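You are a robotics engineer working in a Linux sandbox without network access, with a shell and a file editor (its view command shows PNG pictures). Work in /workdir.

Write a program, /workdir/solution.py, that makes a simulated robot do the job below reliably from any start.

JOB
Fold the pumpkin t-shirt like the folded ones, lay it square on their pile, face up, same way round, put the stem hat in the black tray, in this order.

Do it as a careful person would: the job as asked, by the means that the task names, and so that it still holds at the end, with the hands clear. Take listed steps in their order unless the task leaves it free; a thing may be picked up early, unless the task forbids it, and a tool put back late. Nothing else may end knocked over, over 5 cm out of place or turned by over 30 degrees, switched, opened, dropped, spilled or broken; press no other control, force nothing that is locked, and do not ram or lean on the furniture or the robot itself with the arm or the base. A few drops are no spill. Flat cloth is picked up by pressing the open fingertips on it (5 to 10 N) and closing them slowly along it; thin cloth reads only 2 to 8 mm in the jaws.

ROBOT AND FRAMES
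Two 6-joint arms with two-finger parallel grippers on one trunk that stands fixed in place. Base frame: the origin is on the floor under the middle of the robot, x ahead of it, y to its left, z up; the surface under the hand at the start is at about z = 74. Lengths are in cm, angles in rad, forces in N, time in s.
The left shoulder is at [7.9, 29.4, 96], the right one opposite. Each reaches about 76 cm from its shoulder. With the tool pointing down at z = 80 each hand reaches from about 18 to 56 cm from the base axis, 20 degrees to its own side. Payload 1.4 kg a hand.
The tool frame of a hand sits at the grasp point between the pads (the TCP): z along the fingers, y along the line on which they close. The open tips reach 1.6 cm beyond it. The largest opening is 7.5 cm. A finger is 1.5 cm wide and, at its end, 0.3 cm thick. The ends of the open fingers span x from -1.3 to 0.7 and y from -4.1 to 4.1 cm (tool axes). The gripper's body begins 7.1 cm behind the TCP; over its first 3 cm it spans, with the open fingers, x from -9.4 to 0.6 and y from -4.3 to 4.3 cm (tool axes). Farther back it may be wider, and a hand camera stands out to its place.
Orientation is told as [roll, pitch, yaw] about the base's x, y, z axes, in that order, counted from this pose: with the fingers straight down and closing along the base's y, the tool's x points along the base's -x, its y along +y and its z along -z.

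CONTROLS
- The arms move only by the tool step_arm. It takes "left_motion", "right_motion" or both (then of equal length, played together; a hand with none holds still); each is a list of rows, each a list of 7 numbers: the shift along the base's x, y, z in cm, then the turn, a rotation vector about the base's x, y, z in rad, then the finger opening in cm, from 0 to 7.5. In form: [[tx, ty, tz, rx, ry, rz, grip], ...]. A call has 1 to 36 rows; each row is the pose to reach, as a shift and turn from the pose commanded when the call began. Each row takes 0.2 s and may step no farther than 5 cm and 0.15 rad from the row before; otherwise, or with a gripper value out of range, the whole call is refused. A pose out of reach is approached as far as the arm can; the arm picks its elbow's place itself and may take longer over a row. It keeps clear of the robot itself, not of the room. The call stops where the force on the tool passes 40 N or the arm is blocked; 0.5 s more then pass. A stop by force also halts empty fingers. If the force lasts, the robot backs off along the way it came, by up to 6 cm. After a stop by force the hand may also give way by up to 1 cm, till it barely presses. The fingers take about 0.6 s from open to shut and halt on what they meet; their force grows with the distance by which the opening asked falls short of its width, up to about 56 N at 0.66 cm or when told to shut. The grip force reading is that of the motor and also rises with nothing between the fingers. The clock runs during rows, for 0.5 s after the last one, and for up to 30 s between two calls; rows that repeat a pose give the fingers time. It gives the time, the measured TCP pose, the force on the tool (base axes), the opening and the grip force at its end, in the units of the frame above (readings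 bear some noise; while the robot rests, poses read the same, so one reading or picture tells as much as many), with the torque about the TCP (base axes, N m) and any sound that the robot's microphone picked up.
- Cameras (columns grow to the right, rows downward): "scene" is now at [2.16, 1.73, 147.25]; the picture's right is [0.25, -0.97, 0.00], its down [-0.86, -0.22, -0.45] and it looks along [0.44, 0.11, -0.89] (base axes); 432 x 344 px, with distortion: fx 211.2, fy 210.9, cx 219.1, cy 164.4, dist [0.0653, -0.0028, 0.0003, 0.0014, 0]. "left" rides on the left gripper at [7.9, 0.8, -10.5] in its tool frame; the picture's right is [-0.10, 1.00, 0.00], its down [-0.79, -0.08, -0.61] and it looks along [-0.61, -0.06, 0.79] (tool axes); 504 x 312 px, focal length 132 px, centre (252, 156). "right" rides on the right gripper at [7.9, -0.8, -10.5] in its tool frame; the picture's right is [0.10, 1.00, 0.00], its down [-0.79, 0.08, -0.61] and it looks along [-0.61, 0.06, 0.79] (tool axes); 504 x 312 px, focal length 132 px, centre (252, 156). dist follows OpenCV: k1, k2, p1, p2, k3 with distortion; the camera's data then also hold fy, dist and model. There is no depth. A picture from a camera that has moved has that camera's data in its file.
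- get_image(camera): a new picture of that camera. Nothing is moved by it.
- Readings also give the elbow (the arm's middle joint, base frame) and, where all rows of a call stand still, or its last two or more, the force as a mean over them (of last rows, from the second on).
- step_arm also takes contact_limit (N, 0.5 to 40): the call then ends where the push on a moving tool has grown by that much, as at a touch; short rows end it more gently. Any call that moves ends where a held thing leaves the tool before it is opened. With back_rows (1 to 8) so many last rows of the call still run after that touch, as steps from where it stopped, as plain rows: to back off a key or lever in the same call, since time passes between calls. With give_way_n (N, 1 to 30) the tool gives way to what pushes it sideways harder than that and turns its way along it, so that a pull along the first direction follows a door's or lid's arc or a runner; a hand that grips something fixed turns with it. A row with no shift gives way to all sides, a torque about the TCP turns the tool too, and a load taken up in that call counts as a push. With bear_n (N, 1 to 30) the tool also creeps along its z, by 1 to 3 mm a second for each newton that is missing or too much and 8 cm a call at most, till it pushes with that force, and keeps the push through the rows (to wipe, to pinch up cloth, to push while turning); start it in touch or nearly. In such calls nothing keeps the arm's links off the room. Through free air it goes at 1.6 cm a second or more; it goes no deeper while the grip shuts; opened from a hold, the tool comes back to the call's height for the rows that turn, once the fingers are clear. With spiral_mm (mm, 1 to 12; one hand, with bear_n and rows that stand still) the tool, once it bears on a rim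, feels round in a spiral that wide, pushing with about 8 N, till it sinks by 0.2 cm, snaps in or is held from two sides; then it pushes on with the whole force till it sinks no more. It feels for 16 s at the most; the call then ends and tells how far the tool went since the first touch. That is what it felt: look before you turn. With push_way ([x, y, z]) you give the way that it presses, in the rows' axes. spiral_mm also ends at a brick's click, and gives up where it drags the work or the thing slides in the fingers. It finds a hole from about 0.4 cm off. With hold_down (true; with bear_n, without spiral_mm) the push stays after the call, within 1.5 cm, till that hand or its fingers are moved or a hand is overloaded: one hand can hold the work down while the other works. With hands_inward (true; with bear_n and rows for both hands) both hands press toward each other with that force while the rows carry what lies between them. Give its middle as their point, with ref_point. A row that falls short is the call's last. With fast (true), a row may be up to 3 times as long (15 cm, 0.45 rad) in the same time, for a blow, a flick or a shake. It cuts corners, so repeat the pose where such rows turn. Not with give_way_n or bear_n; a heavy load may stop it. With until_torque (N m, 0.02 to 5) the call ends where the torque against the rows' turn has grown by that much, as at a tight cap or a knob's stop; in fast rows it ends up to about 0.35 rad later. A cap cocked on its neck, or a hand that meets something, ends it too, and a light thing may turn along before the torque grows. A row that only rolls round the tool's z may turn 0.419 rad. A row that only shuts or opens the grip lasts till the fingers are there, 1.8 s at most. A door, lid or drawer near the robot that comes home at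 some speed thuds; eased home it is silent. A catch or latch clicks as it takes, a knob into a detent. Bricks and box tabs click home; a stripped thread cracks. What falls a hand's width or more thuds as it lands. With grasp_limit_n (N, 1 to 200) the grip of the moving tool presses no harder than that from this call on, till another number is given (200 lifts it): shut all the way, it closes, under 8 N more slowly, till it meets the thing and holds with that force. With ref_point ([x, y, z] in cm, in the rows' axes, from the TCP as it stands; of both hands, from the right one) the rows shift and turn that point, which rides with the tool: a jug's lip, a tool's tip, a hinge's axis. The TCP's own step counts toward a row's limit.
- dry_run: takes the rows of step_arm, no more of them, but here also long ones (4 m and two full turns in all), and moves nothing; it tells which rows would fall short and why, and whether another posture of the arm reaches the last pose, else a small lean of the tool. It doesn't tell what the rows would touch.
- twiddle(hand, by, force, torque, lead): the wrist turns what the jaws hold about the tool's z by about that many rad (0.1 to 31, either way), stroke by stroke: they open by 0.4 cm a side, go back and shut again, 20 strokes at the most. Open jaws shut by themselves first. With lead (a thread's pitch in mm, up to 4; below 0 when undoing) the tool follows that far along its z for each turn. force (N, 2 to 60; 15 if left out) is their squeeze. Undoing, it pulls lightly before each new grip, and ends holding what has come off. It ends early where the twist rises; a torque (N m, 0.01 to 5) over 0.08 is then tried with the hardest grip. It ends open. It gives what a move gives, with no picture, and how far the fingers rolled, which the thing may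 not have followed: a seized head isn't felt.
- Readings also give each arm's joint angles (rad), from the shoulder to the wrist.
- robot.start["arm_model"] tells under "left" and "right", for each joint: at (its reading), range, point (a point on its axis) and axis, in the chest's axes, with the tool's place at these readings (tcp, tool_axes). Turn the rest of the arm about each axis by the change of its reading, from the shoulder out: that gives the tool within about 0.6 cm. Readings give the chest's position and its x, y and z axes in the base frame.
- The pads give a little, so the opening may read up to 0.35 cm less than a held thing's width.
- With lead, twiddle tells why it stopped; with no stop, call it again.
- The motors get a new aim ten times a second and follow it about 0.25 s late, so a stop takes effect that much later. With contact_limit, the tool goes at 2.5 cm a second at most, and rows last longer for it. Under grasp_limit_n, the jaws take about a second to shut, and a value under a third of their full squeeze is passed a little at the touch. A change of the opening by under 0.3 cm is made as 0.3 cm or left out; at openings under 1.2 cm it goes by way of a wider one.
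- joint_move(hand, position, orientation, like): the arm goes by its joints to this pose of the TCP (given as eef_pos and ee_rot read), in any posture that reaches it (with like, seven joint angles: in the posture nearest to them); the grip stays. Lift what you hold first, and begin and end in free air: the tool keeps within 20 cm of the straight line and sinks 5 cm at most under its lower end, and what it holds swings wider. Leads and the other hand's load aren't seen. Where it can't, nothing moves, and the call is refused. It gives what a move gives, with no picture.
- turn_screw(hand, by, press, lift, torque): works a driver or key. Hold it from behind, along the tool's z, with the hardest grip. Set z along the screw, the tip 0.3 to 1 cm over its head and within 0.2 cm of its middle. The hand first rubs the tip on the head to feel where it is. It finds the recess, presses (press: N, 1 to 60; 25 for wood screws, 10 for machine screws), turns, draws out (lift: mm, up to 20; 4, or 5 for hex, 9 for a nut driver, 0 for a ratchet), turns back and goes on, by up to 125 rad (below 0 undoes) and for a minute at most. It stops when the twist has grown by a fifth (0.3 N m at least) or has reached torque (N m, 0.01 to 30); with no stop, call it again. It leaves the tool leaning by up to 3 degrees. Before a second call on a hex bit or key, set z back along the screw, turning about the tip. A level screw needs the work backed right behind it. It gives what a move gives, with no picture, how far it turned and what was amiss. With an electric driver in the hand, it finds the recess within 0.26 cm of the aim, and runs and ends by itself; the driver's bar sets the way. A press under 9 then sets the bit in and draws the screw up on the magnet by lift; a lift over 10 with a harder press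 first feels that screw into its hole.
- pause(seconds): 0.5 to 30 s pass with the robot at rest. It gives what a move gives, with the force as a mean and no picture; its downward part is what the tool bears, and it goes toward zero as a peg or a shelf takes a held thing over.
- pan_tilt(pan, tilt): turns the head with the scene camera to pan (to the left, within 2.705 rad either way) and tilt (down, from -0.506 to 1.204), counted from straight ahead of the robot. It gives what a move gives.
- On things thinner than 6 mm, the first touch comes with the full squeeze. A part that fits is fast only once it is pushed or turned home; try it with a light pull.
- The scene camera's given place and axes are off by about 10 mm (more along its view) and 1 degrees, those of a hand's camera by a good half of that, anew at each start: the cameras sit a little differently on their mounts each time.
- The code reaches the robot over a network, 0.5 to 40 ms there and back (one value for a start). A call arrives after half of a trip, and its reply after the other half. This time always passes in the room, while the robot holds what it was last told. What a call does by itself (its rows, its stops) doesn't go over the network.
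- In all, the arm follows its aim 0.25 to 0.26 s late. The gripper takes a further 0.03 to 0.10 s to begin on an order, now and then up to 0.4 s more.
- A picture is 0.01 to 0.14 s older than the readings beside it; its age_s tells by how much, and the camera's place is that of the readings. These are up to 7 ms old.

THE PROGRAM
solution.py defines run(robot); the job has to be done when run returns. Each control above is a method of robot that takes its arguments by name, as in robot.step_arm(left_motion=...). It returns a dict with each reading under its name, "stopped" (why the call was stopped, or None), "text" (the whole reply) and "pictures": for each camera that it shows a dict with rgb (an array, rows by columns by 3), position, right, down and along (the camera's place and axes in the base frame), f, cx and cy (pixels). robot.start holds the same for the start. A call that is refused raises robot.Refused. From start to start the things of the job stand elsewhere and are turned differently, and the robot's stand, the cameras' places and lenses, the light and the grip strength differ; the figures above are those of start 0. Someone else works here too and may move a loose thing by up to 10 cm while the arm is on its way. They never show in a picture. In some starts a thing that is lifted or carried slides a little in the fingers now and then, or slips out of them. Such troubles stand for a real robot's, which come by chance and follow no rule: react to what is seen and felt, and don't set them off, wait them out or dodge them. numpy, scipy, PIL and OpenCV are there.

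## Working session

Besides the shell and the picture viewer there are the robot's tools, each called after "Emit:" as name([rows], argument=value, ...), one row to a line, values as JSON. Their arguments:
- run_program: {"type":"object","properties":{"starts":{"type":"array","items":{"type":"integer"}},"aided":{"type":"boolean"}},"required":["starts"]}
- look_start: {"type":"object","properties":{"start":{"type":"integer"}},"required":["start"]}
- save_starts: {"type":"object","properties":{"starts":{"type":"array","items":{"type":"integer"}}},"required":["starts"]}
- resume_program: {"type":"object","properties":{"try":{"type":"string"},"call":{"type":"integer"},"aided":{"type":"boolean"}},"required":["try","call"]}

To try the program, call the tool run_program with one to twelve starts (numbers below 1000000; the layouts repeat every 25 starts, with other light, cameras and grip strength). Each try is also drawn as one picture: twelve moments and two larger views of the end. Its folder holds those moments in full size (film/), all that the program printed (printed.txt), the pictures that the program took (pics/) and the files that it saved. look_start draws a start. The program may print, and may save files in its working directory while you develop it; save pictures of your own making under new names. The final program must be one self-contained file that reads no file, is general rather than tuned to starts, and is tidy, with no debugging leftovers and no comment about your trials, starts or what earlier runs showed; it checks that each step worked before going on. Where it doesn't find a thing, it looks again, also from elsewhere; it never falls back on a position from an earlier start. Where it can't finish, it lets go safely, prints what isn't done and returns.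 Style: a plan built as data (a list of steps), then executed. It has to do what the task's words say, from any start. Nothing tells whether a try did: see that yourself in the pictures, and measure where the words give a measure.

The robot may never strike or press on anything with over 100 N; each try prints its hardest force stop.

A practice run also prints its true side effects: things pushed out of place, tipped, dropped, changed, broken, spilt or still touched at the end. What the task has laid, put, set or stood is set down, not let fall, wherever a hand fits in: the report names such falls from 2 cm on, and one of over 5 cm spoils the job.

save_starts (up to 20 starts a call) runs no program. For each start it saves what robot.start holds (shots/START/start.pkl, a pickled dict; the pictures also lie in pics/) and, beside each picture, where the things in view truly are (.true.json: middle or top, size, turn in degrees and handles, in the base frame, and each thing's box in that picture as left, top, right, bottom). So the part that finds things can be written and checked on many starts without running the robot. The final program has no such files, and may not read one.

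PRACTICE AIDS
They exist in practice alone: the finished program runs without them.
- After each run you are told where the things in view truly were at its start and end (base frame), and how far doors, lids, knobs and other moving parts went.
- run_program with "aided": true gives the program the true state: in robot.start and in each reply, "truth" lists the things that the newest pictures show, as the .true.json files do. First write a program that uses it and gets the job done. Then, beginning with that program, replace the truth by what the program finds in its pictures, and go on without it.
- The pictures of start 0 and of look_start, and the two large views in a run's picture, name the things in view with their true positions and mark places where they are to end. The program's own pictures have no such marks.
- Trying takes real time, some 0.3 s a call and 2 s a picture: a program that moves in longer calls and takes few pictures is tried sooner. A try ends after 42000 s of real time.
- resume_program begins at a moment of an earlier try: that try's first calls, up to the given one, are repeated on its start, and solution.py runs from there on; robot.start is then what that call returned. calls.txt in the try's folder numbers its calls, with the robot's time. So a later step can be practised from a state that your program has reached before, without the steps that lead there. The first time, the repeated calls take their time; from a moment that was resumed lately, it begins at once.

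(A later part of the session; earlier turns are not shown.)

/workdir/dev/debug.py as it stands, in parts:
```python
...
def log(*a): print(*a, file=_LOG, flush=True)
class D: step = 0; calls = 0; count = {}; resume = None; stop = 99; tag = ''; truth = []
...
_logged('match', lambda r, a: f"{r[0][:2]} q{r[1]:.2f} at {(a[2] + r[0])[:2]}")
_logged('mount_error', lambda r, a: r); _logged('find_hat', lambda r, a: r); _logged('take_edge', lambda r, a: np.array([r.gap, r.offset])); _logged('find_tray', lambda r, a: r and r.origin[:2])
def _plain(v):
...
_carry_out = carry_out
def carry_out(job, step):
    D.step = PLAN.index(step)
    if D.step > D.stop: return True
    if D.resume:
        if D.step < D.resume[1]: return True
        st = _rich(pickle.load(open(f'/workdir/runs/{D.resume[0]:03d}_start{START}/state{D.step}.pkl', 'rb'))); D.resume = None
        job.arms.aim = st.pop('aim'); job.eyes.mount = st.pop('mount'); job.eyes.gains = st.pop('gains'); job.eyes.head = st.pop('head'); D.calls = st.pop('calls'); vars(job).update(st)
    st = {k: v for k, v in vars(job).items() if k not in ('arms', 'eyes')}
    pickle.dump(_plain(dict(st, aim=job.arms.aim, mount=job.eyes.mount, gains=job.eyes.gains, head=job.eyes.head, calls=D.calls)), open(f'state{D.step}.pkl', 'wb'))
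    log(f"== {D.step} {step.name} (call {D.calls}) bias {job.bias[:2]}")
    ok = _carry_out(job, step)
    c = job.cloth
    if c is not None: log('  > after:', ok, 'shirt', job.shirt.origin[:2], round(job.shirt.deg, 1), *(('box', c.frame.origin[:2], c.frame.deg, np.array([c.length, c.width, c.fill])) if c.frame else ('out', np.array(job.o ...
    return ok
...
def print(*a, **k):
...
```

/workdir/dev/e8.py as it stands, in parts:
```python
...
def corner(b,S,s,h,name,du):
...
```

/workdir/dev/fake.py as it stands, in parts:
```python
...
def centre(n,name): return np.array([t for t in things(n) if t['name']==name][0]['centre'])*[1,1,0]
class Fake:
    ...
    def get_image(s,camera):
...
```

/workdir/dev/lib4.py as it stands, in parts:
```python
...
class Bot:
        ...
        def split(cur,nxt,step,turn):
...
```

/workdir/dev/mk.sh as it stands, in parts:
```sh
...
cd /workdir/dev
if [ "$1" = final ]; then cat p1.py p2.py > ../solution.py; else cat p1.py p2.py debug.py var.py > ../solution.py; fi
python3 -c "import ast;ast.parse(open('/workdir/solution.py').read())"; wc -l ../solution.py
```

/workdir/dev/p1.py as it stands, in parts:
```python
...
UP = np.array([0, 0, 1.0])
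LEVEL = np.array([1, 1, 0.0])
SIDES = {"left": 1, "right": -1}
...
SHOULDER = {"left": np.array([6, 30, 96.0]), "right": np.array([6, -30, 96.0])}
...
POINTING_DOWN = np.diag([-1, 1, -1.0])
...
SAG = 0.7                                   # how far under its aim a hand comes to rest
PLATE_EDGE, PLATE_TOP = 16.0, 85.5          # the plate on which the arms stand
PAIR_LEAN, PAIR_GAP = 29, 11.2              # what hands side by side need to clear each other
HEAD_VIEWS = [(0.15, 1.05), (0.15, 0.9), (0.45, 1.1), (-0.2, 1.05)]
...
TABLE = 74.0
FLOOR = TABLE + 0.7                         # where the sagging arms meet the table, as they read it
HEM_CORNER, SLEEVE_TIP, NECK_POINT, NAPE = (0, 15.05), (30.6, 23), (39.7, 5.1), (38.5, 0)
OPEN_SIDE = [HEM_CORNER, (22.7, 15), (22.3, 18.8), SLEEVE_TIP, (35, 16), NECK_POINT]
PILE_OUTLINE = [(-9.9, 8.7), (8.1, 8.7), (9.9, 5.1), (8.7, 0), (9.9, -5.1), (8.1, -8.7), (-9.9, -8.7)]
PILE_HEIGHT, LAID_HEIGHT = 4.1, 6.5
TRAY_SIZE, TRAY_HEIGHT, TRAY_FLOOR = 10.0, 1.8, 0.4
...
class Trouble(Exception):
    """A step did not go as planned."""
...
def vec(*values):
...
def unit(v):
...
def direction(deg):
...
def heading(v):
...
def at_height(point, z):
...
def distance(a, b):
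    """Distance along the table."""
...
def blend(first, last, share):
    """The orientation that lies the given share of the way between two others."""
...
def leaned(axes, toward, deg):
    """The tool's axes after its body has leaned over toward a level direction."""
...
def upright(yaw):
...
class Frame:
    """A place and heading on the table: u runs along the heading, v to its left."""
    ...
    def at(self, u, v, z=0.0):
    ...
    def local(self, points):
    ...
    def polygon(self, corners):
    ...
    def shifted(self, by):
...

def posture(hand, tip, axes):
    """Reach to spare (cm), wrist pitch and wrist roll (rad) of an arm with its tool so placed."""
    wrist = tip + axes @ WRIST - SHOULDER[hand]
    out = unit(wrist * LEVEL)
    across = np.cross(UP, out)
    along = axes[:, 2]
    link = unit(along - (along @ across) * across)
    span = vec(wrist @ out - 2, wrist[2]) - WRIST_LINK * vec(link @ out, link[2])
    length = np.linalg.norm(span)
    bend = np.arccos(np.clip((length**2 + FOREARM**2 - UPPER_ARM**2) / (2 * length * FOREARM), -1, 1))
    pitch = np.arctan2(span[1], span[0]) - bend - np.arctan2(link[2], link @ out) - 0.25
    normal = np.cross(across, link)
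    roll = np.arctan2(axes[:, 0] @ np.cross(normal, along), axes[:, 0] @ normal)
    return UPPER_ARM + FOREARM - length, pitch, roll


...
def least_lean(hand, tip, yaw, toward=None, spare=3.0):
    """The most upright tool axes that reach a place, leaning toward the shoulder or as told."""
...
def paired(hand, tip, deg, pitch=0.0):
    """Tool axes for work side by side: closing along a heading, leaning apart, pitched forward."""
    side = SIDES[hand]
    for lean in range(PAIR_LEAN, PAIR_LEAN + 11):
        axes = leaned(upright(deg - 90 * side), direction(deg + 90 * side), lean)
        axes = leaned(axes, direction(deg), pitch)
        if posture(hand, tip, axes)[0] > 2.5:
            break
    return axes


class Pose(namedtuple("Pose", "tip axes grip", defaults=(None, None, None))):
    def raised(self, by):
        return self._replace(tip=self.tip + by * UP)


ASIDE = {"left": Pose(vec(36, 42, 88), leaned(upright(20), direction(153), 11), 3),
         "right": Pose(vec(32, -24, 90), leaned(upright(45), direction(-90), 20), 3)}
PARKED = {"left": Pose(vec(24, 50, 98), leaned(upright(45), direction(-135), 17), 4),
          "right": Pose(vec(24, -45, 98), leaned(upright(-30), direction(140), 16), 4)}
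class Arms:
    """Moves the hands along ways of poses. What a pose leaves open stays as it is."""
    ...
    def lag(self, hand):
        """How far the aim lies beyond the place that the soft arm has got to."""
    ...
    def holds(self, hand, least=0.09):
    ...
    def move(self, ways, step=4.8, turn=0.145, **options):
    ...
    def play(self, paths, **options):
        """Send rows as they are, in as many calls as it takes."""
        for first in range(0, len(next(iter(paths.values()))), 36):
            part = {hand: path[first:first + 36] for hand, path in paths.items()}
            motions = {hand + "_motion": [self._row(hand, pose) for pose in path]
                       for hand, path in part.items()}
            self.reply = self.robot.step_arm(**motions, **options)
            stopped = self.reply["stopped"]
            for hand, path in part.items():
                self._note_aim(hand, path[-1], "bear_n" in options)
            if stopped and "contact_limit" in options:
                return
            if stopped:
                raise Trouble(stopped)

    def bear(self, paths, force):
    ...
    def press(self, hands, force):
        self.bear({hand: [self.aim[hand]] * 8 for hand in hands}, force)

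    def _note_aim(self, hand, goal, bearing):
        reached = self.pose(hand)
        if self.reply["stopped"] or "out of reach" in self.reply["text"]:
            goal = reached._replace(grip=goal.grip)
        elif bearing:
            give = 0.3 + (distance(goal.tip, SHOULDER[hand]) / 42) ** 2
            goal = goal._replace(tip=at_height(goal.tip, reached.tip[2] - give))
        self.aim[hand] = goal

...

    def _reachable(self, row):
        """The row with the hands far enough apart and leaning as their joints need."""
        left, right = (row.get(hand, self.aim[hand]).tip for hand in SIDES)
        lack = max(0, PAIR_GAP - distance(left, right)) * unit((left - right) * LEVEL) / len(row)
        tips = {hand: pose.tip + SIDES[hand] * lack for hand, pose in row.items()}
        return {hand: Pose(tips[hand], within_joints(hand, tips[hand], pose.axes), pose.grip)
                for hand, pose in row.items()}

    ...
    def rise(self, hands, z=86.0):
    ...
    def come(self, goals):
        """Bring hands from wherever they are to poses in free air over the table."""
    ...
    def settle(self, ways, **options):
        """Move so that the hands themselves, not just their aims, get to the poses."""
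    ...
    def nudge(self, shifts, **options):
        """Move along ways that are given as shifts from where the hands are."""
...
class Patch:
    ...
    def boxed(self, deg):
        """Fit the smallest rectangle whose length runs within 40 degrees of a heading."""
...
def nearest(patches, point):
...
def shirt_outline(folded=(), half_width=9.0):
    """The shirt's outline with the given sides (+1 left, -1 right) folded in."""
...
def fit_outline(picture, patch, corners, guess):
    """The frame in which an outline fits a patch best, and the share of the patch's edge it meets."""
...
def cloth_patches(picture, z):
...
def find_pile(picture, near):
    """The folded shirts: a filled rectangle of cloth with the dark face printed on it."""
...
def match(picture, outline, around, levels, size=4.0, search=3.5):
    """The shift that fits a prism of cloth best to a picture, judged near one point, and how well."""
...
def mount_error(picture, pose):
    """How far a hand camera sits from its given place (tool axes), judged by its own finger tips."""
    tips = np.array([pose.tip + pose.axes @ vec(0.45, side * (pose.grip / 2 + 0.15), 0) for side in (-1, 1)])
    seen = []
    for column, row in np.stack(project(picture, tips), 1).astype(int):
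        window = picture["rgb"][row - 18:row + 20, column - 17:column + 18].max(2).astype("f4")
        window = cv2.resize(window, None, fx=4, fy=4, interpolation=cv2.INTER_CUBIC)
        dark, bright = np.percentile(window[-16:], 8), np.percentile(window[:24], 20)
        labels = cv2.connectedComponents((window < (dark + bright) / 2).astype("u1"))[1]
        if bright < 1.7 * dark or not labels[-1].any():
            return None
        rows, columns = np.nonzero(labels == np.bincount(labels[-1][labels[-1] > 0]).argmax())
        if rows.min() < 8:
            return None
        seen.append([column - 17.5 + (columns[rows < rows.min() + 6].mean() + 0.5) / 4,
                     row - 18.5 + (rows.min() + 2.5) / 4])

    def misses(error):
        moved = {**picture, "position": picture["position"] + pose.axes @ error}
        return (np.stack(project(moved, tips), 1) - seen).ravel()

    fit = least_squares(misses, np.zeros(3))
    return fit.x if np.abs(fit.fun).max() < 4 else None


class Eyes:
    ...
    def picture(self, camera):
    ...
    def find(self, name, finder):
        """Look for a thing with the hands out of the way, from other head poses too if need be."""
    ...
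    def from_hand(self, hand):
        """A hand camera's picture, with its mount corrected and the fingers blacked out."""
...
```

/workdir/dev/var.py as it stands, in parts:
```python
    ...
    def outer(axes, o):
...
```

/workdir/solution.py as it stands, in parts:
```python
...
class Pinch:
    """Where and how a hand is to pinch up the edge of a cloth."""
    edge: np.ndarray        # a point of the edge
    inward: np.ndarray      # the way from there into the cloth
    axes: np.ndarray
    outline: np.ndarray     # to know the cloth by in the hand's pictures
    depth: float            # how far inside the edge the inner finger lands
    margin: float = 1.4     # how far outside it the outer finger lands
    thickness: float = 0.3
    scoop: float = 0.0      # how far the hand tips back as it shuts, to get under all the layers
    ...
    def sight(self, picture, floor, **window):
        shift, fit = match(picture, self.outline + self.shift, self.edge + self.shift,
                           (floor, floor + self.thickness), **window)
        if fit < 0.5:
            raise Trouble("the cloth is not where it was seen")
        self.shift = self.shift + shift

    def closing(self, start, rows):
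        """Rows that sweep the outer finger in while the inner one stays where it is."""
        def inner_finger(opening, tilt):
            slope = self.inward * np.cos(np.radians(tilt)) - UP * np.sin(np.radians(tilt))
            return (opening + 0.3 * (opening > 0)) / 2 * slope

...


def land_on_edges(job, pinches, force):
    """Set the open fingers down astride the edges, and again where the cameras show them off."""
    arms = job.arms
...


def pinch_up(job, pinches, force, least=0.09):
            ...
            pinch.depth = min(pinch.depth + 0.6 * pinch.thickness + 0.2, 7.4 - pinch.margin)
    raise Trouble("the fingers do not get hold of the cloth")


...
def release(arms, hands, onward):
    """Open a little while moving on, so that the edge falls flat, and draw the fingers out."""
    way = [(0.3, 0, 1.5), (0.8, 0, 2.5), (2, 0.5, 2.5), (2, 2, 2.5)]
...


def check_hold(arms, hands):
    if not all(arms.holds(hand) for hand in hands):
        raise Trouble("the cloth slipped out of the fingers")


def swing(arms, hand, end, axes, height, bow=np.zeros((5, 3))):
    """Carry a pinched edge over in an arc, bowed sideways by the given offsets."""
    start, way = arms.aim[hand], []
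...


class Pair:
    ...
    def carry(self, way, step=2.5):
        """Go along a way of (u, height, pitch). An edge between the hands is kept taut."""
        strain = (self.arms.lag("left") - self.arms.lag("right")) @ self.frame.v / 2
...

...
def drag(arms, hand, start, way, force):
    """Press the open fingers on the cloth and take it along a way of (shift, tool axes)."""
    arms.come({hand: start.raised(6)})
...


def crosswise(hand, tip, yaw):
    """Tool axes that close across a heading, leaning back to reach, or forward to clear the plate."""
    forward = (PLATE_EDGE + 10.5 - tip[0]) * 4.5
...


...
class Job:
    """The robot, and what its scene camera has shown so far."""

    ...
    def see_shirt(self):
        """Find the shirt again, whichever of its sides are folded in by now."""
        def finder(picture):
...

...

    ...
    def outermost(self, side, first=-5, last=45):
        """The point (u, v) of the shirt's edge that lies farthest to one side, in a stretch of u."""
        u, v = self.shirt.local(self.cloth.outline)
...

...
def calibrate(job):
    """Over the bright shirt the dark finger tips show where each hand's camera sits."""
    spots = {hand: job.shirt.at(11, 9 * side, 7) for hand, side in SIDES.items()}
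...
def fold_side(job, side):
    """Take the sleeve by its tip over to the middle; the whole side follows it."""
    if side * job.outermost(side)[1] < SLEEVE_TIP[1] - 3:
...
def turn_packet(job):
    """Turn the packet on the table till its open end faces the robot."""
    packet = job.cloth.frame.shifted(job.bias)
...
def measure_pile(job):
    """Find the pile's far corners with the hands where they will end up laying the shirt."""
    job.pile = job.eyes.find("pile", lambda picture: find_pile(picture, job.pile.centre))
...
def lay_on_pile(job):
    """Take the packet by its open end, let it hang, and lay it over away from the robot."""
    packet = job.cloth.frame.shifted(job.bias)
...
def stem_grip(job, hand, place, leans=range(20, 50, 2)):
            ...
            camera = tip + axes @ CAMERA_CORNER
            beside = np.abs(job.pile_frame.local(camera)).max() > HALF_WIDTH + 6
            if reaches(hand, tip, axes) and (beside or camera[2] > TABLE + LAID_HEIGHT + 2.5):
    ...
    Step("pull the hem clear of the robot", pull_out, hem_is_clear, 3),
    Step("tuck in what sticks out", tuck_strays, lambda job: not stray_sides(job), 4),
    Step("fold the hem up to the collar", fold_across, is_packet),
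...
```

View /workdir/v/o.png

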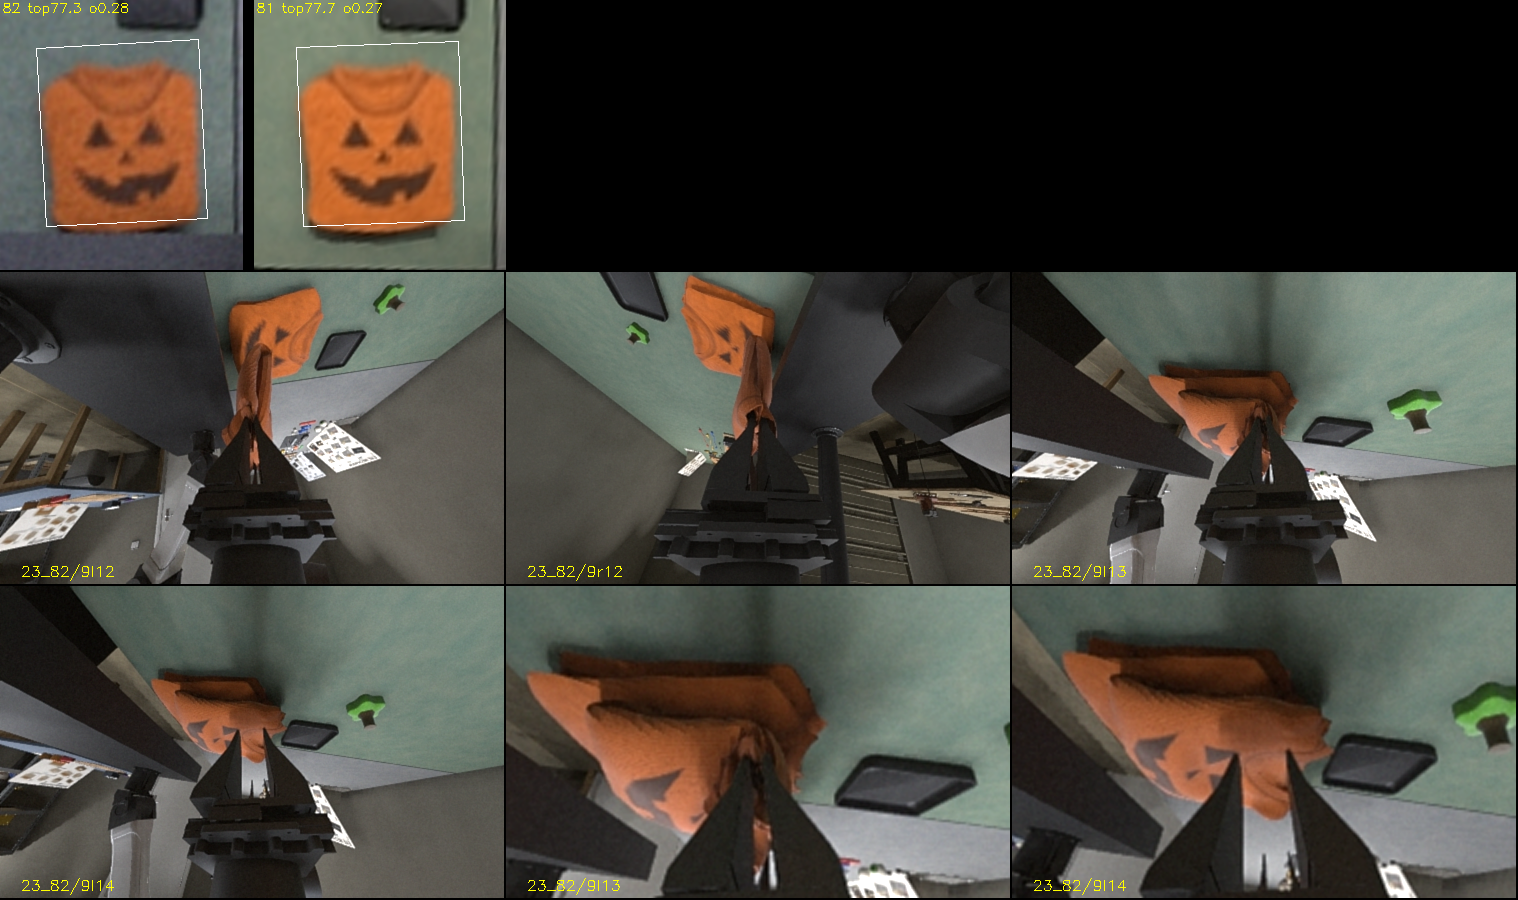

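```bash
cd /workdir/dev; cat > a6b.py <<'E'
import sys,re,glob,numpy as np
exec(open('p1.py').read())
for d in sorted(glob.glob('/workdir/runs/02[13]_*')):
    L=open(d+'/log.txt').read(); out=d[-11:]
    rows={'l':[],'r':[]}
    for k in (2,3,6):
        if f'== {k} ' not in L: continue
        sec=L.split(f'== {k} ')[1].split('== ')[0]; last={}
        for line in sec.split('\n'):
            if ' press ' in line and 'STOP' not in line:
                for h,p,r,f,o in re.findall(r' ([lr])\[(.*?)\]\[(.*?)\] F\[(.*?)\] o(\S+)/',line):
                    p=np.array(p.split(),float); ax=Rotation.from_euler('xyz',np.array(r.split(),float),degrees=True).as_matrix()@POINTING_DOWN
                    z=p[2]+.45*ax[2,0]-float(o)/2*abs(ax[2,1]); R=distance(p,SHOULDER['left' if h=='l' else 'right'])
                    if int(f.split()[2])>=2: last[h]=f"{k}:R{R:.0f} {z-74-.7*(R/50)**4:+.1f}"
        for h in last: rows[h].append(last[h])
    print(out,'L',' '.join(rows['l']),'| R',' '.join(rows['r']))
E
python3 a6b.py
```

```text
021_start75 L 2:R44 -0.3 3:R54 -0.2 | R 6:R44 +0.2
021_start76 L 2:R47 -0.5 3:R52 -0.2 6:R18 +0.3 | R 6:R54 -0.4
021_start77 L 2:R40 -0.2 3:R54 -0.3 | R 6:R43 +1.0
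021_start78 L 2:R46 -0.4 6:R23 +0.5 | R 3:R50 +0.0 6:R41 +0.8
021_start79 L 2:R42 -0.1 6:R26 -0.5 | R 3:R46 -0.5
021_start80 L 2:R40 -0.2 3:R51 -0.4 6:R21 +0.4 | R 6:R48 +0.2
021_start81 L 2:R47 -0.5 3:R55 +0.2 | R 
021_start82 L 2:R46 -0.3 3:R52 -0.2 6:R19 +0.3 | R 6:R53 +0.8
021_start83 L 2:R46 -0.4 3:R59 -1.0 | R 
021_start84 L 2:R43 -0.1 3:R48 -0.4 6:R20 +0.2 | R 6:R56 -0.2
021_start85 L 2:R51 -0.5 3:R60 -1.3 6:R25 -0.0 | R 6:R45 -0.2
021_start86 L 2:R44 -0.2 6:R21 +0.6 | R 6:R40 +0.7
023_start82 L 6:R19 +0.3 | R 
```

```bash
cd /workdir/dev; cp p1.py old_p1_21.py; cp p2.py old_p2_21.py
python3 - <<'E'
s=open('p1.py').read()
def rep(a,b):
    global s
    assert s.count(a)==1,a
    s=s.replace(a,b)
rep("PAIR_LEAN, PAIR_GAP = 29, 11.2 ","PAIR_LEAN, PAIR_GAP = 33, 10.6 ")
rep("FLOOR = TABLE + 0.7                         # where the sagging arms meet the table, as they read it\n","")
rep('''def posture(hand, tip, axes):''','''def reach(hand, place):
    return distance(place, SHOULDER[hand])


def nearer_hand(place):
    return min(SIDES, key=lambda hand: reach(hand, place))


def table_reading(hand, place):
    """The height at which a hand reads the table: the farther out, the more the arm sags."""
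    return TABLE + 0.2 + 0.6 * min(reach(hand, place) / 50, 1.1) ** 4


def posture(hand, tip, axes):''')
rep("for lean in range(PAIR_LEAN, PAIR_LEAN + 11):","for lean in range(PAIR_LEAN, 41):")
rep('''        return self._replace(tip=self.tip + by * UP)
''','''        return self._replace(tip=self.tip + by * UP)

    def finger_tips(self):
        return np.array([self.tip + self.axes @ vec(0.45, side * (self.grip / 2 + 0.15), 0)
                         for side in (-1, 1)])
''')
rep("    tips = np.array([pose.tip + pose.axes @ vec(0.45, side * (pose.grip / 2 + 0.15), 0) for side in (-1, 1)])\n","    tips = pose.finger_tips()\n")
rep('''            if stopped and "contact_limit" in options:
                return
''','''            if stopped and ("contact_limit" in options or "bear_n" in options):
                return
''')
rep('''        self.bear({hand: [self.aim[hand]] * 8 for hand in hands}, force)
''','''        """Lower hands till they bear on what is under them."""
        for _ in range(3):
            self.bear({hand: [self.aim[hand]] * 8 for hand in hands}, force)
            hands = [hand for hand in hands if self.reply[hand + "_force"][2] < 2.5]
            if self.reply["stopped"] or not hands:
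                return

    def lift(self, shifts):
        """Come off the table from where the hands are; pressing has bent the arms out of their aim."""
        with suppress(Trouble):
            self.move({hand: [Pose(self.pose(hand).tip + shift + SAG * UP)] * 2
                       for hand, shift in shifts.items()})
''')
rep("give = 0.3 + (distance(goal.tip, SHOULDER[hand]) / 42) ** 2","give = 0.2 + (reach(hand, goal.tip) / 35) ** 2")
rep('''    def _reachable(self, row):
        """The row with the hands far enough apart and leaning as their joints need."""
        left, right = (row.get(hand, self.aim[hand]).tip for hand in SIDES)
        lack = max(0, PAIR_GAP - distance(left, right)) * unit((left - right) * LEVEL) / len(row)
        tips = {hand: pose.tip + SIDES[hand] * lack for hand, pose in row.items()}
''','''    def apart(self, tips):
        """Aims for one hand or both, moved so far that the hands clear each other."""
        left, right = (tips.get(hand, self.aim[hand].tip) for hand in SIDES)
        lack = max(0, PAIR_GAP - distance(left, right)) * unit((left - right) * LEVEL) / len(tips)
        return {hand: tip + SIDES[hand] * lack for hand, tip in tips.items()}

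    def _reachable(self, row):
        """The row with the hands far enough apart and leaning as their joints need."""
        tips = self.apart({hand: pose.tip for hand, pose in row.items()})
''')
open('p1.py','w').write(s)
E
cat > p2.py <<'E'


# ---------------------------------------------------------------- handling cloth

@dataclass
class Pinch:
    """Where and how a hand is to pinch up the edge of a cloth."""
    edge: np.ndarray        # a point of the edge
    inward: np.ndarray      # the way from there into the cloth
    axes: np.ndarray
    outline: np.ndarray     # to know the cloth by in the hand's pictures
    depth: float            # how far inside the edge the inner finger lands
    margin: float = 1.4     # how far outside it the outer finger lands
    thickness: float = 0.3
    leader: str = None      # the hand that judges the sideways place from above, if there are two
    floor: float = TABLE    # the table's height there, as the hand reads it
    shift: np.ndarray = field(default_factory=lambda: np.zeros(3))  # as the hand's camera finds it

    def pose(self, above, opening=None):
        middle = self.edge + self.shift + self.inward * (self.depth - self.margin) / 2
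        return Pose(at_height(middle, self.floor + self.thickness + above), self.axes,
                    opening or self.depth + self.margin)

    def sight(self, picture, **window):
        shift, fit = match(picture, self.outline + self.shift, self.edge + self.shift,
                           (self.floor, self.floor + self.thickness), **window)
        if fit < 0.5:
            raise Trouble("the cloth is not where it was seen")
        return shift

    def closing(self, start):
        """Rows that sweep the outer finger in while the inner one stays where it is."""
        openings = start.grip * np.clip(np.arange(4, -4, -1) / 5, 0, 1)
        return [start] + [Pose(start.tip + self.inward * (start.grip - opening + 0.3 * (opening == 0)) / 2,
                               start.axes, opening) for opening in openings]


def sight_from_above(job, pinches, **window):
    shifts = {hand: pinch.sight(job.eyes.from_hand(hand), **window) for hand, pinch in pinches.items()}
    for hand, pinch in pinches.items():
        led = shifts.get(pinch.leader or hand, np.zeros(3))
        pinch.shift = pinch.shift + led + pinch.inward * ((shifts[hand] - led) @ pinch.inward)


def land_on_edges(job, pinches, force):
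    """Set the open fingers down astride the edges, and again where the cameras show them off."""
    arms = job.arms
    arms.settle({hand: [pinch.pose(3, 5.5)] for hand, pinch in pinches.items()}, step=4)
    sight_from_above(job, pinches)
    arms.settle({hand: [pinch.pose(2.5), pinch.pose(1.1)] for hand, pinch in pinches.items()})
    off = list(pinches)
    for tries_left in (2, 1, 0):
        arms.press(off, force)
        for hand in off:
            pinch = pinches[hand]
            pinch.floor = arms.pose(hand).finger_tips()[:, 2].min()
            pinch.shift = pinch.shift + pinch.sight(job.eyes.from_hand(hand))
        aims = arms.apart({hand: pinch.pose(0).tip + arms.lag(hand) for hand, pinch in pinches.items()})
        misses = {}
        for hand, aim in aims.items():
            short, aside = Frame(arms.aim[hand].tip, heading(pinches[hand].inward)).local(aim)
            if not (-0.6 < short < 0.35 and abs(aside) < 0.4 * len(pinches) + 0.3):
                misses[hand] = (aim - arms.aim[hand].tip) * LEVEL
        if not (misses and tries_left):
            return
        clear = {hand: (SAG - arms.lag(hand)[2] + 1.5) * UP for hand in misses}
        arms.nudge({hand: [clear[hand], clear[hand] + miss, clear[hand] + miss - 0.7 * UP]
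                    for hand, miss in misses.items()})
        off = list(misses)


def pinch_up(job, pinches, force):
    """Pinch up edges of the cloth. Gives the pose in which each hand shut."""
    arms, shut = job.arms, {}
    for hand, pinch in pinches.items():
        pinch.floor = table_reading(hand, pinch.edge)
    arms.come({hand: pinch.pose(8, 5.5) for hand, pinch in pinches.items()})
    sight_from_above(job, pinches, size=7, search=5.5)
    for _ in range(4):
        land_on_edges(job, pinches, force)
        arms.bear({hand: pinch.closing(arms.aim[hand]) for hand, pinch in pinches.items()}, force)
        shut.update({hand: arms.pose(hand) for hand in pinches})
        arms.lift({hand: UP + 0.3 * pinch.inward for hand, pinch in pinches.items()})
        pinches = {hand: pinch for hand, pinch in pinches.items() if not arms.holds(hand)}
        if not pinches:
            return shut
        arms.move({hand: [Pose(grip=5.5)] * 3 for hand in pinches})
        for pinch in pinches.values():
            pinch.depth += 0.4
    raise Trouble("the fingers do not get hold of the cloth")


def release(arms, hands, onward):
    """Open a little while moving on, so that the edge falls flat, and draw the fingers out."""
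    way = [(0.3, 0, 1.5), (0.8, 0, 2.5), (2, 0.5, 2.5), (2, 2, 2.5)]
    paths = {hand: [Pose(arms.aim[hand].tip + on * onward + up * UP, grip=grip) for on, up, grip in way]
             for hand in hands}
    for hand, path in paths.items():
        path.append(Pose(path[-1].tip - 4 * arms.aim[hand].axes[:, 2]))
    arms.move(paths, step=1.5)


def check_hold(arms, hands):
    if not all(arms.holds(hand) for hand in hands):
        raise Trouble("the cloth slipped out of the fingers")


def swing(arms, hand, end, axes, height, bow=np.zeros((5, 3))):
    """Carry a pinched edge over in an arc, bowed sideways by the given offsets."""
    start, way = arms.pose(hand), []
    for share in np.linspace(0, 1, 15)[1:]:
        tip = (start.tip + (end - start.tip) * (1 - np.cos(np.pi * share)) / 2
               + UP * (height * np.sin(np.pi * share) + SAG)
               + [np.interp(share, (0, 0.3, 0.55, 0.8, 1), offsets) for offsets in bow.T])
        way.append(Pose(tip, blend(arms.aim[hand].axes, axes, min(1, 2 * share))))
    arms.move({hand: way[:-3]}, step=2.6, turn=0.13)
    arms.settle({hand: [pose.raised(-SAG) for pose in way[-3:] + way[-1:]]}, step=2.6)
    check_hold(arms, [hand])


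class Pair:
    """Both hands side by side, each at its own distance from the axis of a frame on the table.

    The arms read a place differently, so each has its own copy of the frame. The arm nearer to its
    shoulder is the stiffer and truer one: it leads sideways, and the other keeps a held edge taut.
    """

    def __init__(self, job, frames, aside, gap):
        self.arms, self.eyes = job.arms, job.eyes
        self.frames, self.aside, self.gap = frames, aside, gap

    @property
    def leader(self):
        return nearer_hand(self.frames["left"].origin)

    @property
    def frame(self):
        return self.frames[self.leader]

    def shift(self, by):
        self.frames = {hand: frame.shifted(by) for hand, frame in self.frames.items()}

    def carry(self, way, step=2.5):
        """Go along a way of (u, height, pitch)."""
        paths, across = {hand: [] for hand in SIDES}, self.frame.v
        for u, z, pitch in way:
            tips = {hand: self.frames[hand].at(u, self.aside[hand], z) + self.arms.lag(hand) for hand in SIDES}
            for hand, side in SIDES.items():
                tip = tips[hand] + (table_reading(hand, tips[hand]) - TABLE) * UP
                if hand != self.leader:
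                    tip = tip + across * ((tips[self.leader] - tip) @ across + side * self.gap)
                paths[hand].append(Pose(tip, paired(hand, tip, self.frame.deg, pitch)))
        self.arms.move(paths, step=step, turn=0.13)

    def sight(self, outline, corner, thickness, **window):
        """Move the frames to where the hand cameras find an outline, each by the corner on its side."""
        shifts = {}
        for hand, side in SIDES.items():
            frame = self.frames[hand]
            spot = frame.at(corner[0], side * corner[1])
            floor = table_reading(hand, spot)
            shift, fit = match(self.eyes.from_hand(hand), frame.polygon(outline), spot,
                               (floor, floor + thickness), **window)
            if fit > 0.5:
                shifts[hand] = shift
        for hand in SIDES:
            shift = shifts.get(hand, next(iter(shifts.values()), np.zeros(3)))
            self.frames[hand] = self.frames[hand].shifted(shift)

    def let_fall(self, onward=1):
        release(self.arms, SIDES, onward * self.frame.u)
        self.arms.nudge({hand: [6 * side * self.frame.v + 3 * UP - 3 * onward * self.frame.u]
                         for hand, side in SIDES.items()})


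def take_edge(job, frame, outline, spot, force, tilt, **settings):
    """Pinch up an edge that runs across a frame, at a spot (u, v) and at its mirror image."""
    leader = nearer_hand(frame.origin)
    edges = {hand: frame.at(spot[0], side * spot[1]) for hand, side in SIDES.items()}
    pinches = {hand: Pinch(edge, frame.u, paired(hand, edge, frame.deg, -tilt), frame.polygon(outline),
                           leader=leader, **settings) for hand, edge in edges.items()}
    for hand, side in SIDES.items():
        if hand != leader:
            pinches[hand].shift = -side * SPREAD * frame.v
    shut = pinch_up(job, pinches, force)
    frames = {hand: frame.shifted(pinch.shift) for hand, pinch in pinches.items()}
    aside = {hand: frames[hand].local(shut[hand].tip)[1] for hand in SIDES}
    return Pair(job, frames, aside, distance(shut["left"].tip, shut["right"].tip) + STRETCH)


def about_outer_finger(pose, inward, tilt, opening, shift=0.0):
    """A pose tipped back and opened while the outer finger only moves by a shift."""
    def to_inner_finger(axes, opening):
        return axes[:, 1] * np.sign(axes[:, 1] @ inward) * opening / 2

    axes = leaned(pose.axes, -inward, tilt)
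    return Pose(pose.tip - to_inner_finger(pose.axes, pose.grip) + to_inner_finger(axes, opening) + shift,
                axes, opening)


def widen_grip(arms, inward, opening):
    """With the outer fingers left under the held edge, reach over the layers behind it and shut again."""
    def reach_over(tilt, openings, shift=0.0):
        arms.move({hand: [about_outer_finger(arms.aim[hand], inward, tilt, each, shift) for each in openings]
                   for hand in SIDES}, turn=0.1)

    reach_over(26, [0, 0], 0.6 * inward)
    reach_over(0, opening * vec(0.33, 0.66, 1, 1))
    reach_over(-18, [opening], -0.3 * UP)
    arms.press(SIDES, 6)
    arms.bear({hand: [Pose(aim.tip, leaned(aim.axes, -inward, 10 * share), opening * (1 - share))
                      for share in np.clip(np.arange(10) / 6, 0, 1)] for hand, aim in arms.aim.items()}, 6)
    arms.lift({hand: 1.2 * UP + 0.3 * inward for hand in SIDES})


def drag(arms, hand, start, way, force):
    """Press the open fingers on the cloth and take it along a way of (shift, tool axes)."""
    arms.come({hand: start.raised(6)})
    arms.settle({hand: [start.raised(1.4)]})
    arms.press([hand], force)
    here = arms.aim[hand].tip
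    arms.move({hand: [Pose(here + shift, axes) for shift, axes in way + way[-1:]]},
              step=0.8, turn=0.13, bear_n=force, push_way=[0, 0, -1])
    arms.lift({hand: 3 * UP})
    arms.nudge({hand: [UP - 4 * arms.aim[hand].axes[:, 2]]})


def crosswise(hand, tip, yaw):
    """Tool axes that close across a heading, leaning back to reach, or forward to clear the plate."""
    forward = (PLATE_EDGE + 10.5 - tip[0]) * 4.5
    if forward > 0:
        return leaned(upright(yaw), direction(yaw), min(forward, 33))
    return least_lean(hand, tip, yaw, -direction(yaw))


# ---------------------------------------------------------------- the steps

HALF_WIDTH = 9.0                            # of the folded shirt
SLEEVE_GRIP, SLEEVE_ARC = (29.6, 22.5), 8.8
SLEEVE_BOW = (0, -3, -2, 2, 1.5)            # toward the hem first, so that its corner goes over too
SLEEVE_TRAVEL = {("left", 1): (0.8, 21.7), ("left", -1): (0.5, 21.0), ("right", -1): (-1.3, 21.0)}
SPREAD = 1.5                                # how much farther apart hands side by side are than they read
STRETCH = 3.0                               # how much farther apart they aim than they hold an edge
HEM_CLEAR = 25.3                            # the least x at which hands side by side can work
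HEM_APEX, HEM_SHORT, HEM_DROP = (20.5, 19.5), 3.4, 2.4
LAY_START, LAY_DROP = -11.0, 6.5


class Job:
    """The robot, and what its scene camera has shown so far."""

    def __init__(self, robot):
        self.arms = Arms(robot)
        self.eyes = Eyes(robot, self.arms)
        self.bias = np.zeros(3)     # from where the scene camera sees a thing to where the hands find it
        self.shirt = None           # frame of the shirt, at the middle of its hem
        self.cloth = None           # the patch that it covers
        self.turned = False
        self.pile = None            # the patch of the pile
        self.pile_frames = None     # where each hand finds the pile
        self.tray = self.hat = None

    def see_shirt(self):
        """Find the shirt again, whichever of its sides are folded in by now."""
        def finder(picture):
            patch = nearest(cloth_patches(picture, 0.5), self.shirt.at(20, 0))
            if patch is None or patch.area < 450:
                return None
            frame, share = max((fit_outline(picture, patch, shirt_outline(folded), self.shirt)
                                for folded in ((), (1,), (1, -1))), key=lambda fit: fit[1])
            return (frame, patch) if share > 0.4 else None

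        self.shirt, self.cloth = self.eyes.find("shirt", finder)

    def see_packet(self):
        def finder(picture):
            patches = [patch for patch in cloth_patches(picture, 1.3)
                       if distance(patch.centre, self.pile.centre) > 12]
            patch = nearest(patches, self.cloth.centre)
            return patch and patch.boxed(0)

        self.cloth = self.eyes.find("shirt", finder)

    def outermost(self, side, first=-5, last=45):
        """The point (u, v) of the shirt's edge that lies farthest to one side, in a stretch of u."""
        u, v = self.shirt.local(self.cloth.outline)
        index = np.argmax(np.where((first < u) & (u < last), side * v, -99))
        return u[index], v[index]


def survey(job):
    job.shirt, job.cloth = job.eyes.find("shirt", find_spread_shirt)
    job.pile = job.eyes.find("pile", lambda picture: find_pile(picture, job.cloth.centre))


def calibrate(job):
    """Over the bright shirt the dark finger tips show where each hand's camera sits."""
    spots = {hand: job.shirt.at(11, 9 * side, 7) for hand, side in SIDES.items()}
    job.arms.come({hand: Pose(tip, least_lean(hand, tip, 0), 5.5) for hand, tip in spots.items()})
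    for hand in SIDES:
        error = mount_error(job.eyes.picture(hand), job.arms.pose(hand))
        if error is not None:
            job.eyes.mount[hand] = error


def side_is_in(job, side):
    job.see_shirt()
    return side * job.outermost(side, first=14)[1] < HALF_WIDTH + 4.5


def fold_side(job, side):
    """Take the sleeve by its tip over to the middle; the whole side follows it."""
    if side * job.outermost(side)[1] < SLEEVE_TIP[1] - 3:
        return tuck(job, side, job.outermost(side, first=14))
    (u, v), shirt = SLEEVE_GRIP, job.shirt.shifted(job.bias)
    edge, middle = shirt.at(u, side * v), shirt.at(u, 0)
    hand = "right" if side < 0 and reach("right", middle) < min(reach("left", edge) + 6, 65.5) else "left"
    pinch = Pinch(edge, -side * shirt.v, crosswise(hand, edge, shirt.deg), shirt.polygon(shirt_outline()), 2.3)
    shut = pinch_up(job, {hand: pinch}, 5)[hand]
    if side > 0:
        job.bias = job.bias + pinch.shift
    onward, across = SLEEVE_TRAVEL[hand, side]
    end = shut.tip + onward * shirt.u + across * pinch.inward
    end[2] = table_reading(hand, end) + 2.8
    axes = least_lean(hand, end + max(SLEEVE_BOW) * shirt.u, shirt.deg, spare=2.5)
    swing(job.arms, hand, end, axes, SLEEVE_ARC, np.outer(SLEEVE_BOW, shirt.u))
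    release(job.arms, [hand], pinch.inward)


def hem_is_clear(job):
    return (job.shirt.origin + job.bias)[0] > HEM_CLEAR - 1.2


def pull_out(job):
    shirt = job.shirt.shifted(job.bias)
    spot, shift = shirt.at(35.3, 0, 0.6), shirt.u * (HEM_CLEAR + 0.5 - shirt.origin[0])
    axes = crosswise("left", spot + shift, shirt.deg)
    drag(job.arms, "left", Pose(spot, axes, 4.5), [(shift, axes)], 6)
    job.shirt = job.shirt.shifted(shift)
    job.see_shirt()


def stray_corners(job):
    """The hem's corners that stand out beyond the straight line of their side's fold."""
    strays = []
    for side in (1, -1):
        line = np.polyfit(*np.array([job.outermost(side, u - 1, u + 1) for u in range(17, 35, 2)]).T, 1)
        u, v = job.outermost(side, last=12)
        if side * (v - np.polyval(line, u)) > 2.2 or side * v > HALF_WIDTH + 3:
            strays.append((side, (u, v)))
    return strays


def tuck(job, side, point):
    """Turn in a point that sticks out on one side."""
    shirt, (u, v) = job.shirt.shifted(job.bias), point
    edge, across = shirt.at(max(u, 1.5), v), -side * shirt.v
    hand = nearer_hand(shirt.at(u, v / 2))
    pinch = Pinch(edge, across, crosswise(hand, edge, shirt.deg), job.cloth.outline + job.bias, 2.3)
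    shut = pinch_up(job, {hand: pinch}, 5)[hand]
    if u < 12:
        end, height = shirt.at(1.5, side * 5.3) + pinch.shift, 5
    else:
        excess = side * v - HALF_WIDTH
        end, height = shut.tip + (2 * excess - 4.5) * across, 0.6 * excess
    end[2] = table_reading(hand, end) + 2
    swing(job.arms, hand, end, crosswise(hand, end, shirt.deg), height)
    release(job.arms, [hand], across)


def tuck_corner(job):
    tuck(job, *stray_corners(job)[0])
    job.see_shirt()


def fold_across(job):
    """Lift the hem till the shirt slides within reach, then lay it just short of the collar."""
    shirt = job.shirt.shifted(job.bias)
    left, right = (job.outermost(side, last=3)[1] for side in (1, -1))
    hem, half = shirt.shifted(shirt.v * (left + right) / 2), (left - right) / 2 + 0.2
    pair = take_edge(job, hem, [(0, half), (20, half), (20, -half), (0, -half)], (0, half - 2.4), 6,
                     tilt=6, depth=2.4, thickness=0.7)
    job.bias = job.bias + pair.frame.origin - hem.origin
    pair.shift(shirt.origin - hem.origin)
    back = HEM_APEX[0] - pair.frame.origin[0]
    pair.carry([(2.5, 6, 0), (1.5, 11, -5), (back, HEM_APEX[1], -10)])
    check_hold(job.arms, SIDES)
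    pair.shift(pair.frame.u * (back + 46.5 - HEM_APEX[1] - NAPE[0]))
    end = NAPE[0] - HEM_SHORT
    for stop, search in (((end - 10, 13, -5), 5.0), ((end - 3.5, 5.2, 0), 3.0)):
        pair.carry([stop])
        pair.sight(shirt_outline((1, -1)), (38.5, 7.5), 0.6, size=search + 1, search=search)
    pair.carry([(end - 1.5, HEM_DROP + 0.8, 0)] + [(end, HEM_DROP, 0)] * 2, 2)
    pair.let_fall()


def is_packet(job):
    job.see_packet()
    return job.cloth.length < 26


def is_turned(job):
    return job.turned and abs(job.cloth.frame.deg) < 9


def turn_packet(job):
    """Turn the packet on the table till its open end faces the robot."""
    packet = job.cloth.frame.shifted(job.bias)
    by = -1.15 * packet.deg if job.turned else -190 - packet.deg
    yaw = heading(packet.origin - SHOULDER["left"]) - by / 2
    shift = vec(41, job.pile.centre[1] + job.bias[1] + 31.5, TABLE) - packet.origin
    drag(job.arms, "left", Pose(packet.at(0, 0, 2), upright(yaw), 7.4),
         [(shift * share, upright(yaw + by * share)) for share in (0.25, 0.5, 0.75, 1)], 10)
    job.turned = True
    job.arms.move({"left": [Pose(job.arms.aim["left"].tip + 3 * UP, upright(yaw + by / 2))]})
    job.see_packet()


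def measure_pile(job):
    """Find the pile's far corners with the hands where they will end up laying the shirt."""
    job.pile = job.eyes.find("pile", lambda picture: find_pile(picture, job.pile.centre))
    frame = job.pile.frame.shifted(job.bias + job.pile.frame.u)
    pair = Pair(job, dict.fromkeys(SIDES, frame), {hand: 6.5 * side for hand, side in SIDES.items()}, 12)
    spots = {hand: frame.at(2, 8 * side, 12) for hand, side in SIDES.items()}
    job.arms.come({hand: Pose(tip, paired(hand, tip, frame.deg), 4) for hand, tip in spots.items()})
    for _ in range(2):
        pair.carry([(4.5, LAY_DROP + 0.7, 8)], 4)
        pair.sight(PILE_OUTLINE, (8.5, 7.5), PILE_HEIGHT - 0.5)
    job.pile_frames = pair.frames
    job.arms.rise(SIDES, 88)


def take_packet(job):
    """Pinch up the shoulders, which stick out from under the hem, then take the hem into the grip.

    Gives the pair of hands, and how far the nape lies beyond them.
    """
    packet, length = job.cloth.frame.shifted(job.bias), job.cloth.length
    outline = [(NECK_POINT[0] - u, v) for u, v in shirt_outline((1, -1))]
    pair = take_edge(job, packet.shifted(-packet.u * (length / 2 + 0.5)), outline, (0.3, 5.8), 5,
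                     tilt=4, depth=2.6, margin=1.3)
    thin = {hand: job.arms.pose(hand).grip for hand in SIDES}
    first = np.clip(3.8 + 1.3 * (length - 20.4), 3.4, 5.6)
    for opening in (first, first + 1.3):
        widen_grip(job.arms, packet.u, opening)
        if all(job.arms.holds(hand, min(thin[hand] + 0.1, 0.4)) for hand in SIDES):
            break
    check_hold(job.arms, SIDES)
    return pair, 2.8 + opening / 2


def lay_on_pile(job):
    """Take the packet by its open end, let it hang, and lay it over away from the robot."""
    pair, overhang = take_packet(job)
    pair.carry([(7, 6, 0), (8.5, 11, 0)])
    check_hold(job.arms, SIDES)
    pair.carry([(10, 16, 0), (12, 21, -5), (12, 24, -10)])
    pair.frames = dict(job.pile_frames)
    start, end = max(LAY_START, PLATE_EDGE + 2.3 - pair.frame.origin[0]), PILE_NAPE - overhang
    pair.carry([(start + 4, 24, -10), (start, 24, -10)])
    check_hold(job.arms, SIDES)
    pair.carry([(start + share * (end - start), z, pitch) for share, z, pitch in
                ((0, 21.5, -10), (0.1, 18.7, -5), (0.42, 14.5, 0), (0.75, 10, 5))], 2)
    pair.carry([(end - 0.8, LAY_DROP + 0.8, 8)] + [(end, LAY_DROP, 8)] * 2, 2)
    pair.let_fall()


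E
sed -n '/^def is_on_pile/,$p' old_p2_21.py | sed 's/job.pile_frame.local/job.pile_frames[hand].local/; s/tuck_strays, lambda job: not stray_sides(job), 4/tuck_corner, lambda job: not stray_corners(job), 3/; s/tuck in what sticks out/turn the hem corners in/' >> p2.py
sed -i 's/^PILE_HEIGHT, LAID_HEIGHT = 4.1, 6.5/PILE_NAPE, PILE_HEIGHT, LAID_HEIGHT = 8.7, 4.1, 6.5/' p1.py
python3 - <<'E'
s=open('debug.py').read()
s=s.replace("np.array([r.gap, r.offset])","np.array([r.gap, *r.aside.values()])")
s=s.replace("    ok = _carry_out(job, step)\n","    ok = _carry_out(job, step)\n    if D.step == 9: log('  > on pile:', ok); ok = True\n")
s+='''_widen_grip = widen_grip
def widen_grip(arms, inward, opening):
    log('  > widen', opening)
    for h in SIDES: arms.robot.get_image(camera=h)
    _widen_grip(arms, inward, opening)
'''
open('debug.py','w').write(s)
E
echo "" > var.py; ./mk.sh; python3 fake.py 0 3 8 10; tail -3 /tmp/f/log.txt
```

```text
1304 ../solution.py
Not done: pull the hem clear of the robot; turn the hem corners in; fold the hem up to the collar; turn the folded shirt round; measure the pile; lay the shirt on the pile; put the hat in the tray
0 t 112
Not done: pull the hem clear of the robot; turn the hem corners in; fold the hem up to the collar; turn the folded shirt round; measure the pile; lay the shirt on the pile; put the hat in the tray
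3 t 115
8 t 203
10 t 208
  > find_tray [ 46.75 -25.75]
167 pic 10s3
  > after: True shirt [26.12 14.52] -0.2 box [37.75  6.88] 0.0 [18.23 16.93  0.99]
```

```bash
cd /workdir/dev; wc -l p1.py p2.py debug.py var.py; grep -n "^def \|^class " p2.py | awk -F'[ (:]' '{print $3}' | sort | uniq -d
```

```text
  600 p1.py
  606 p2.py
   97 debug.py
    1 var.py
 1304 total
```

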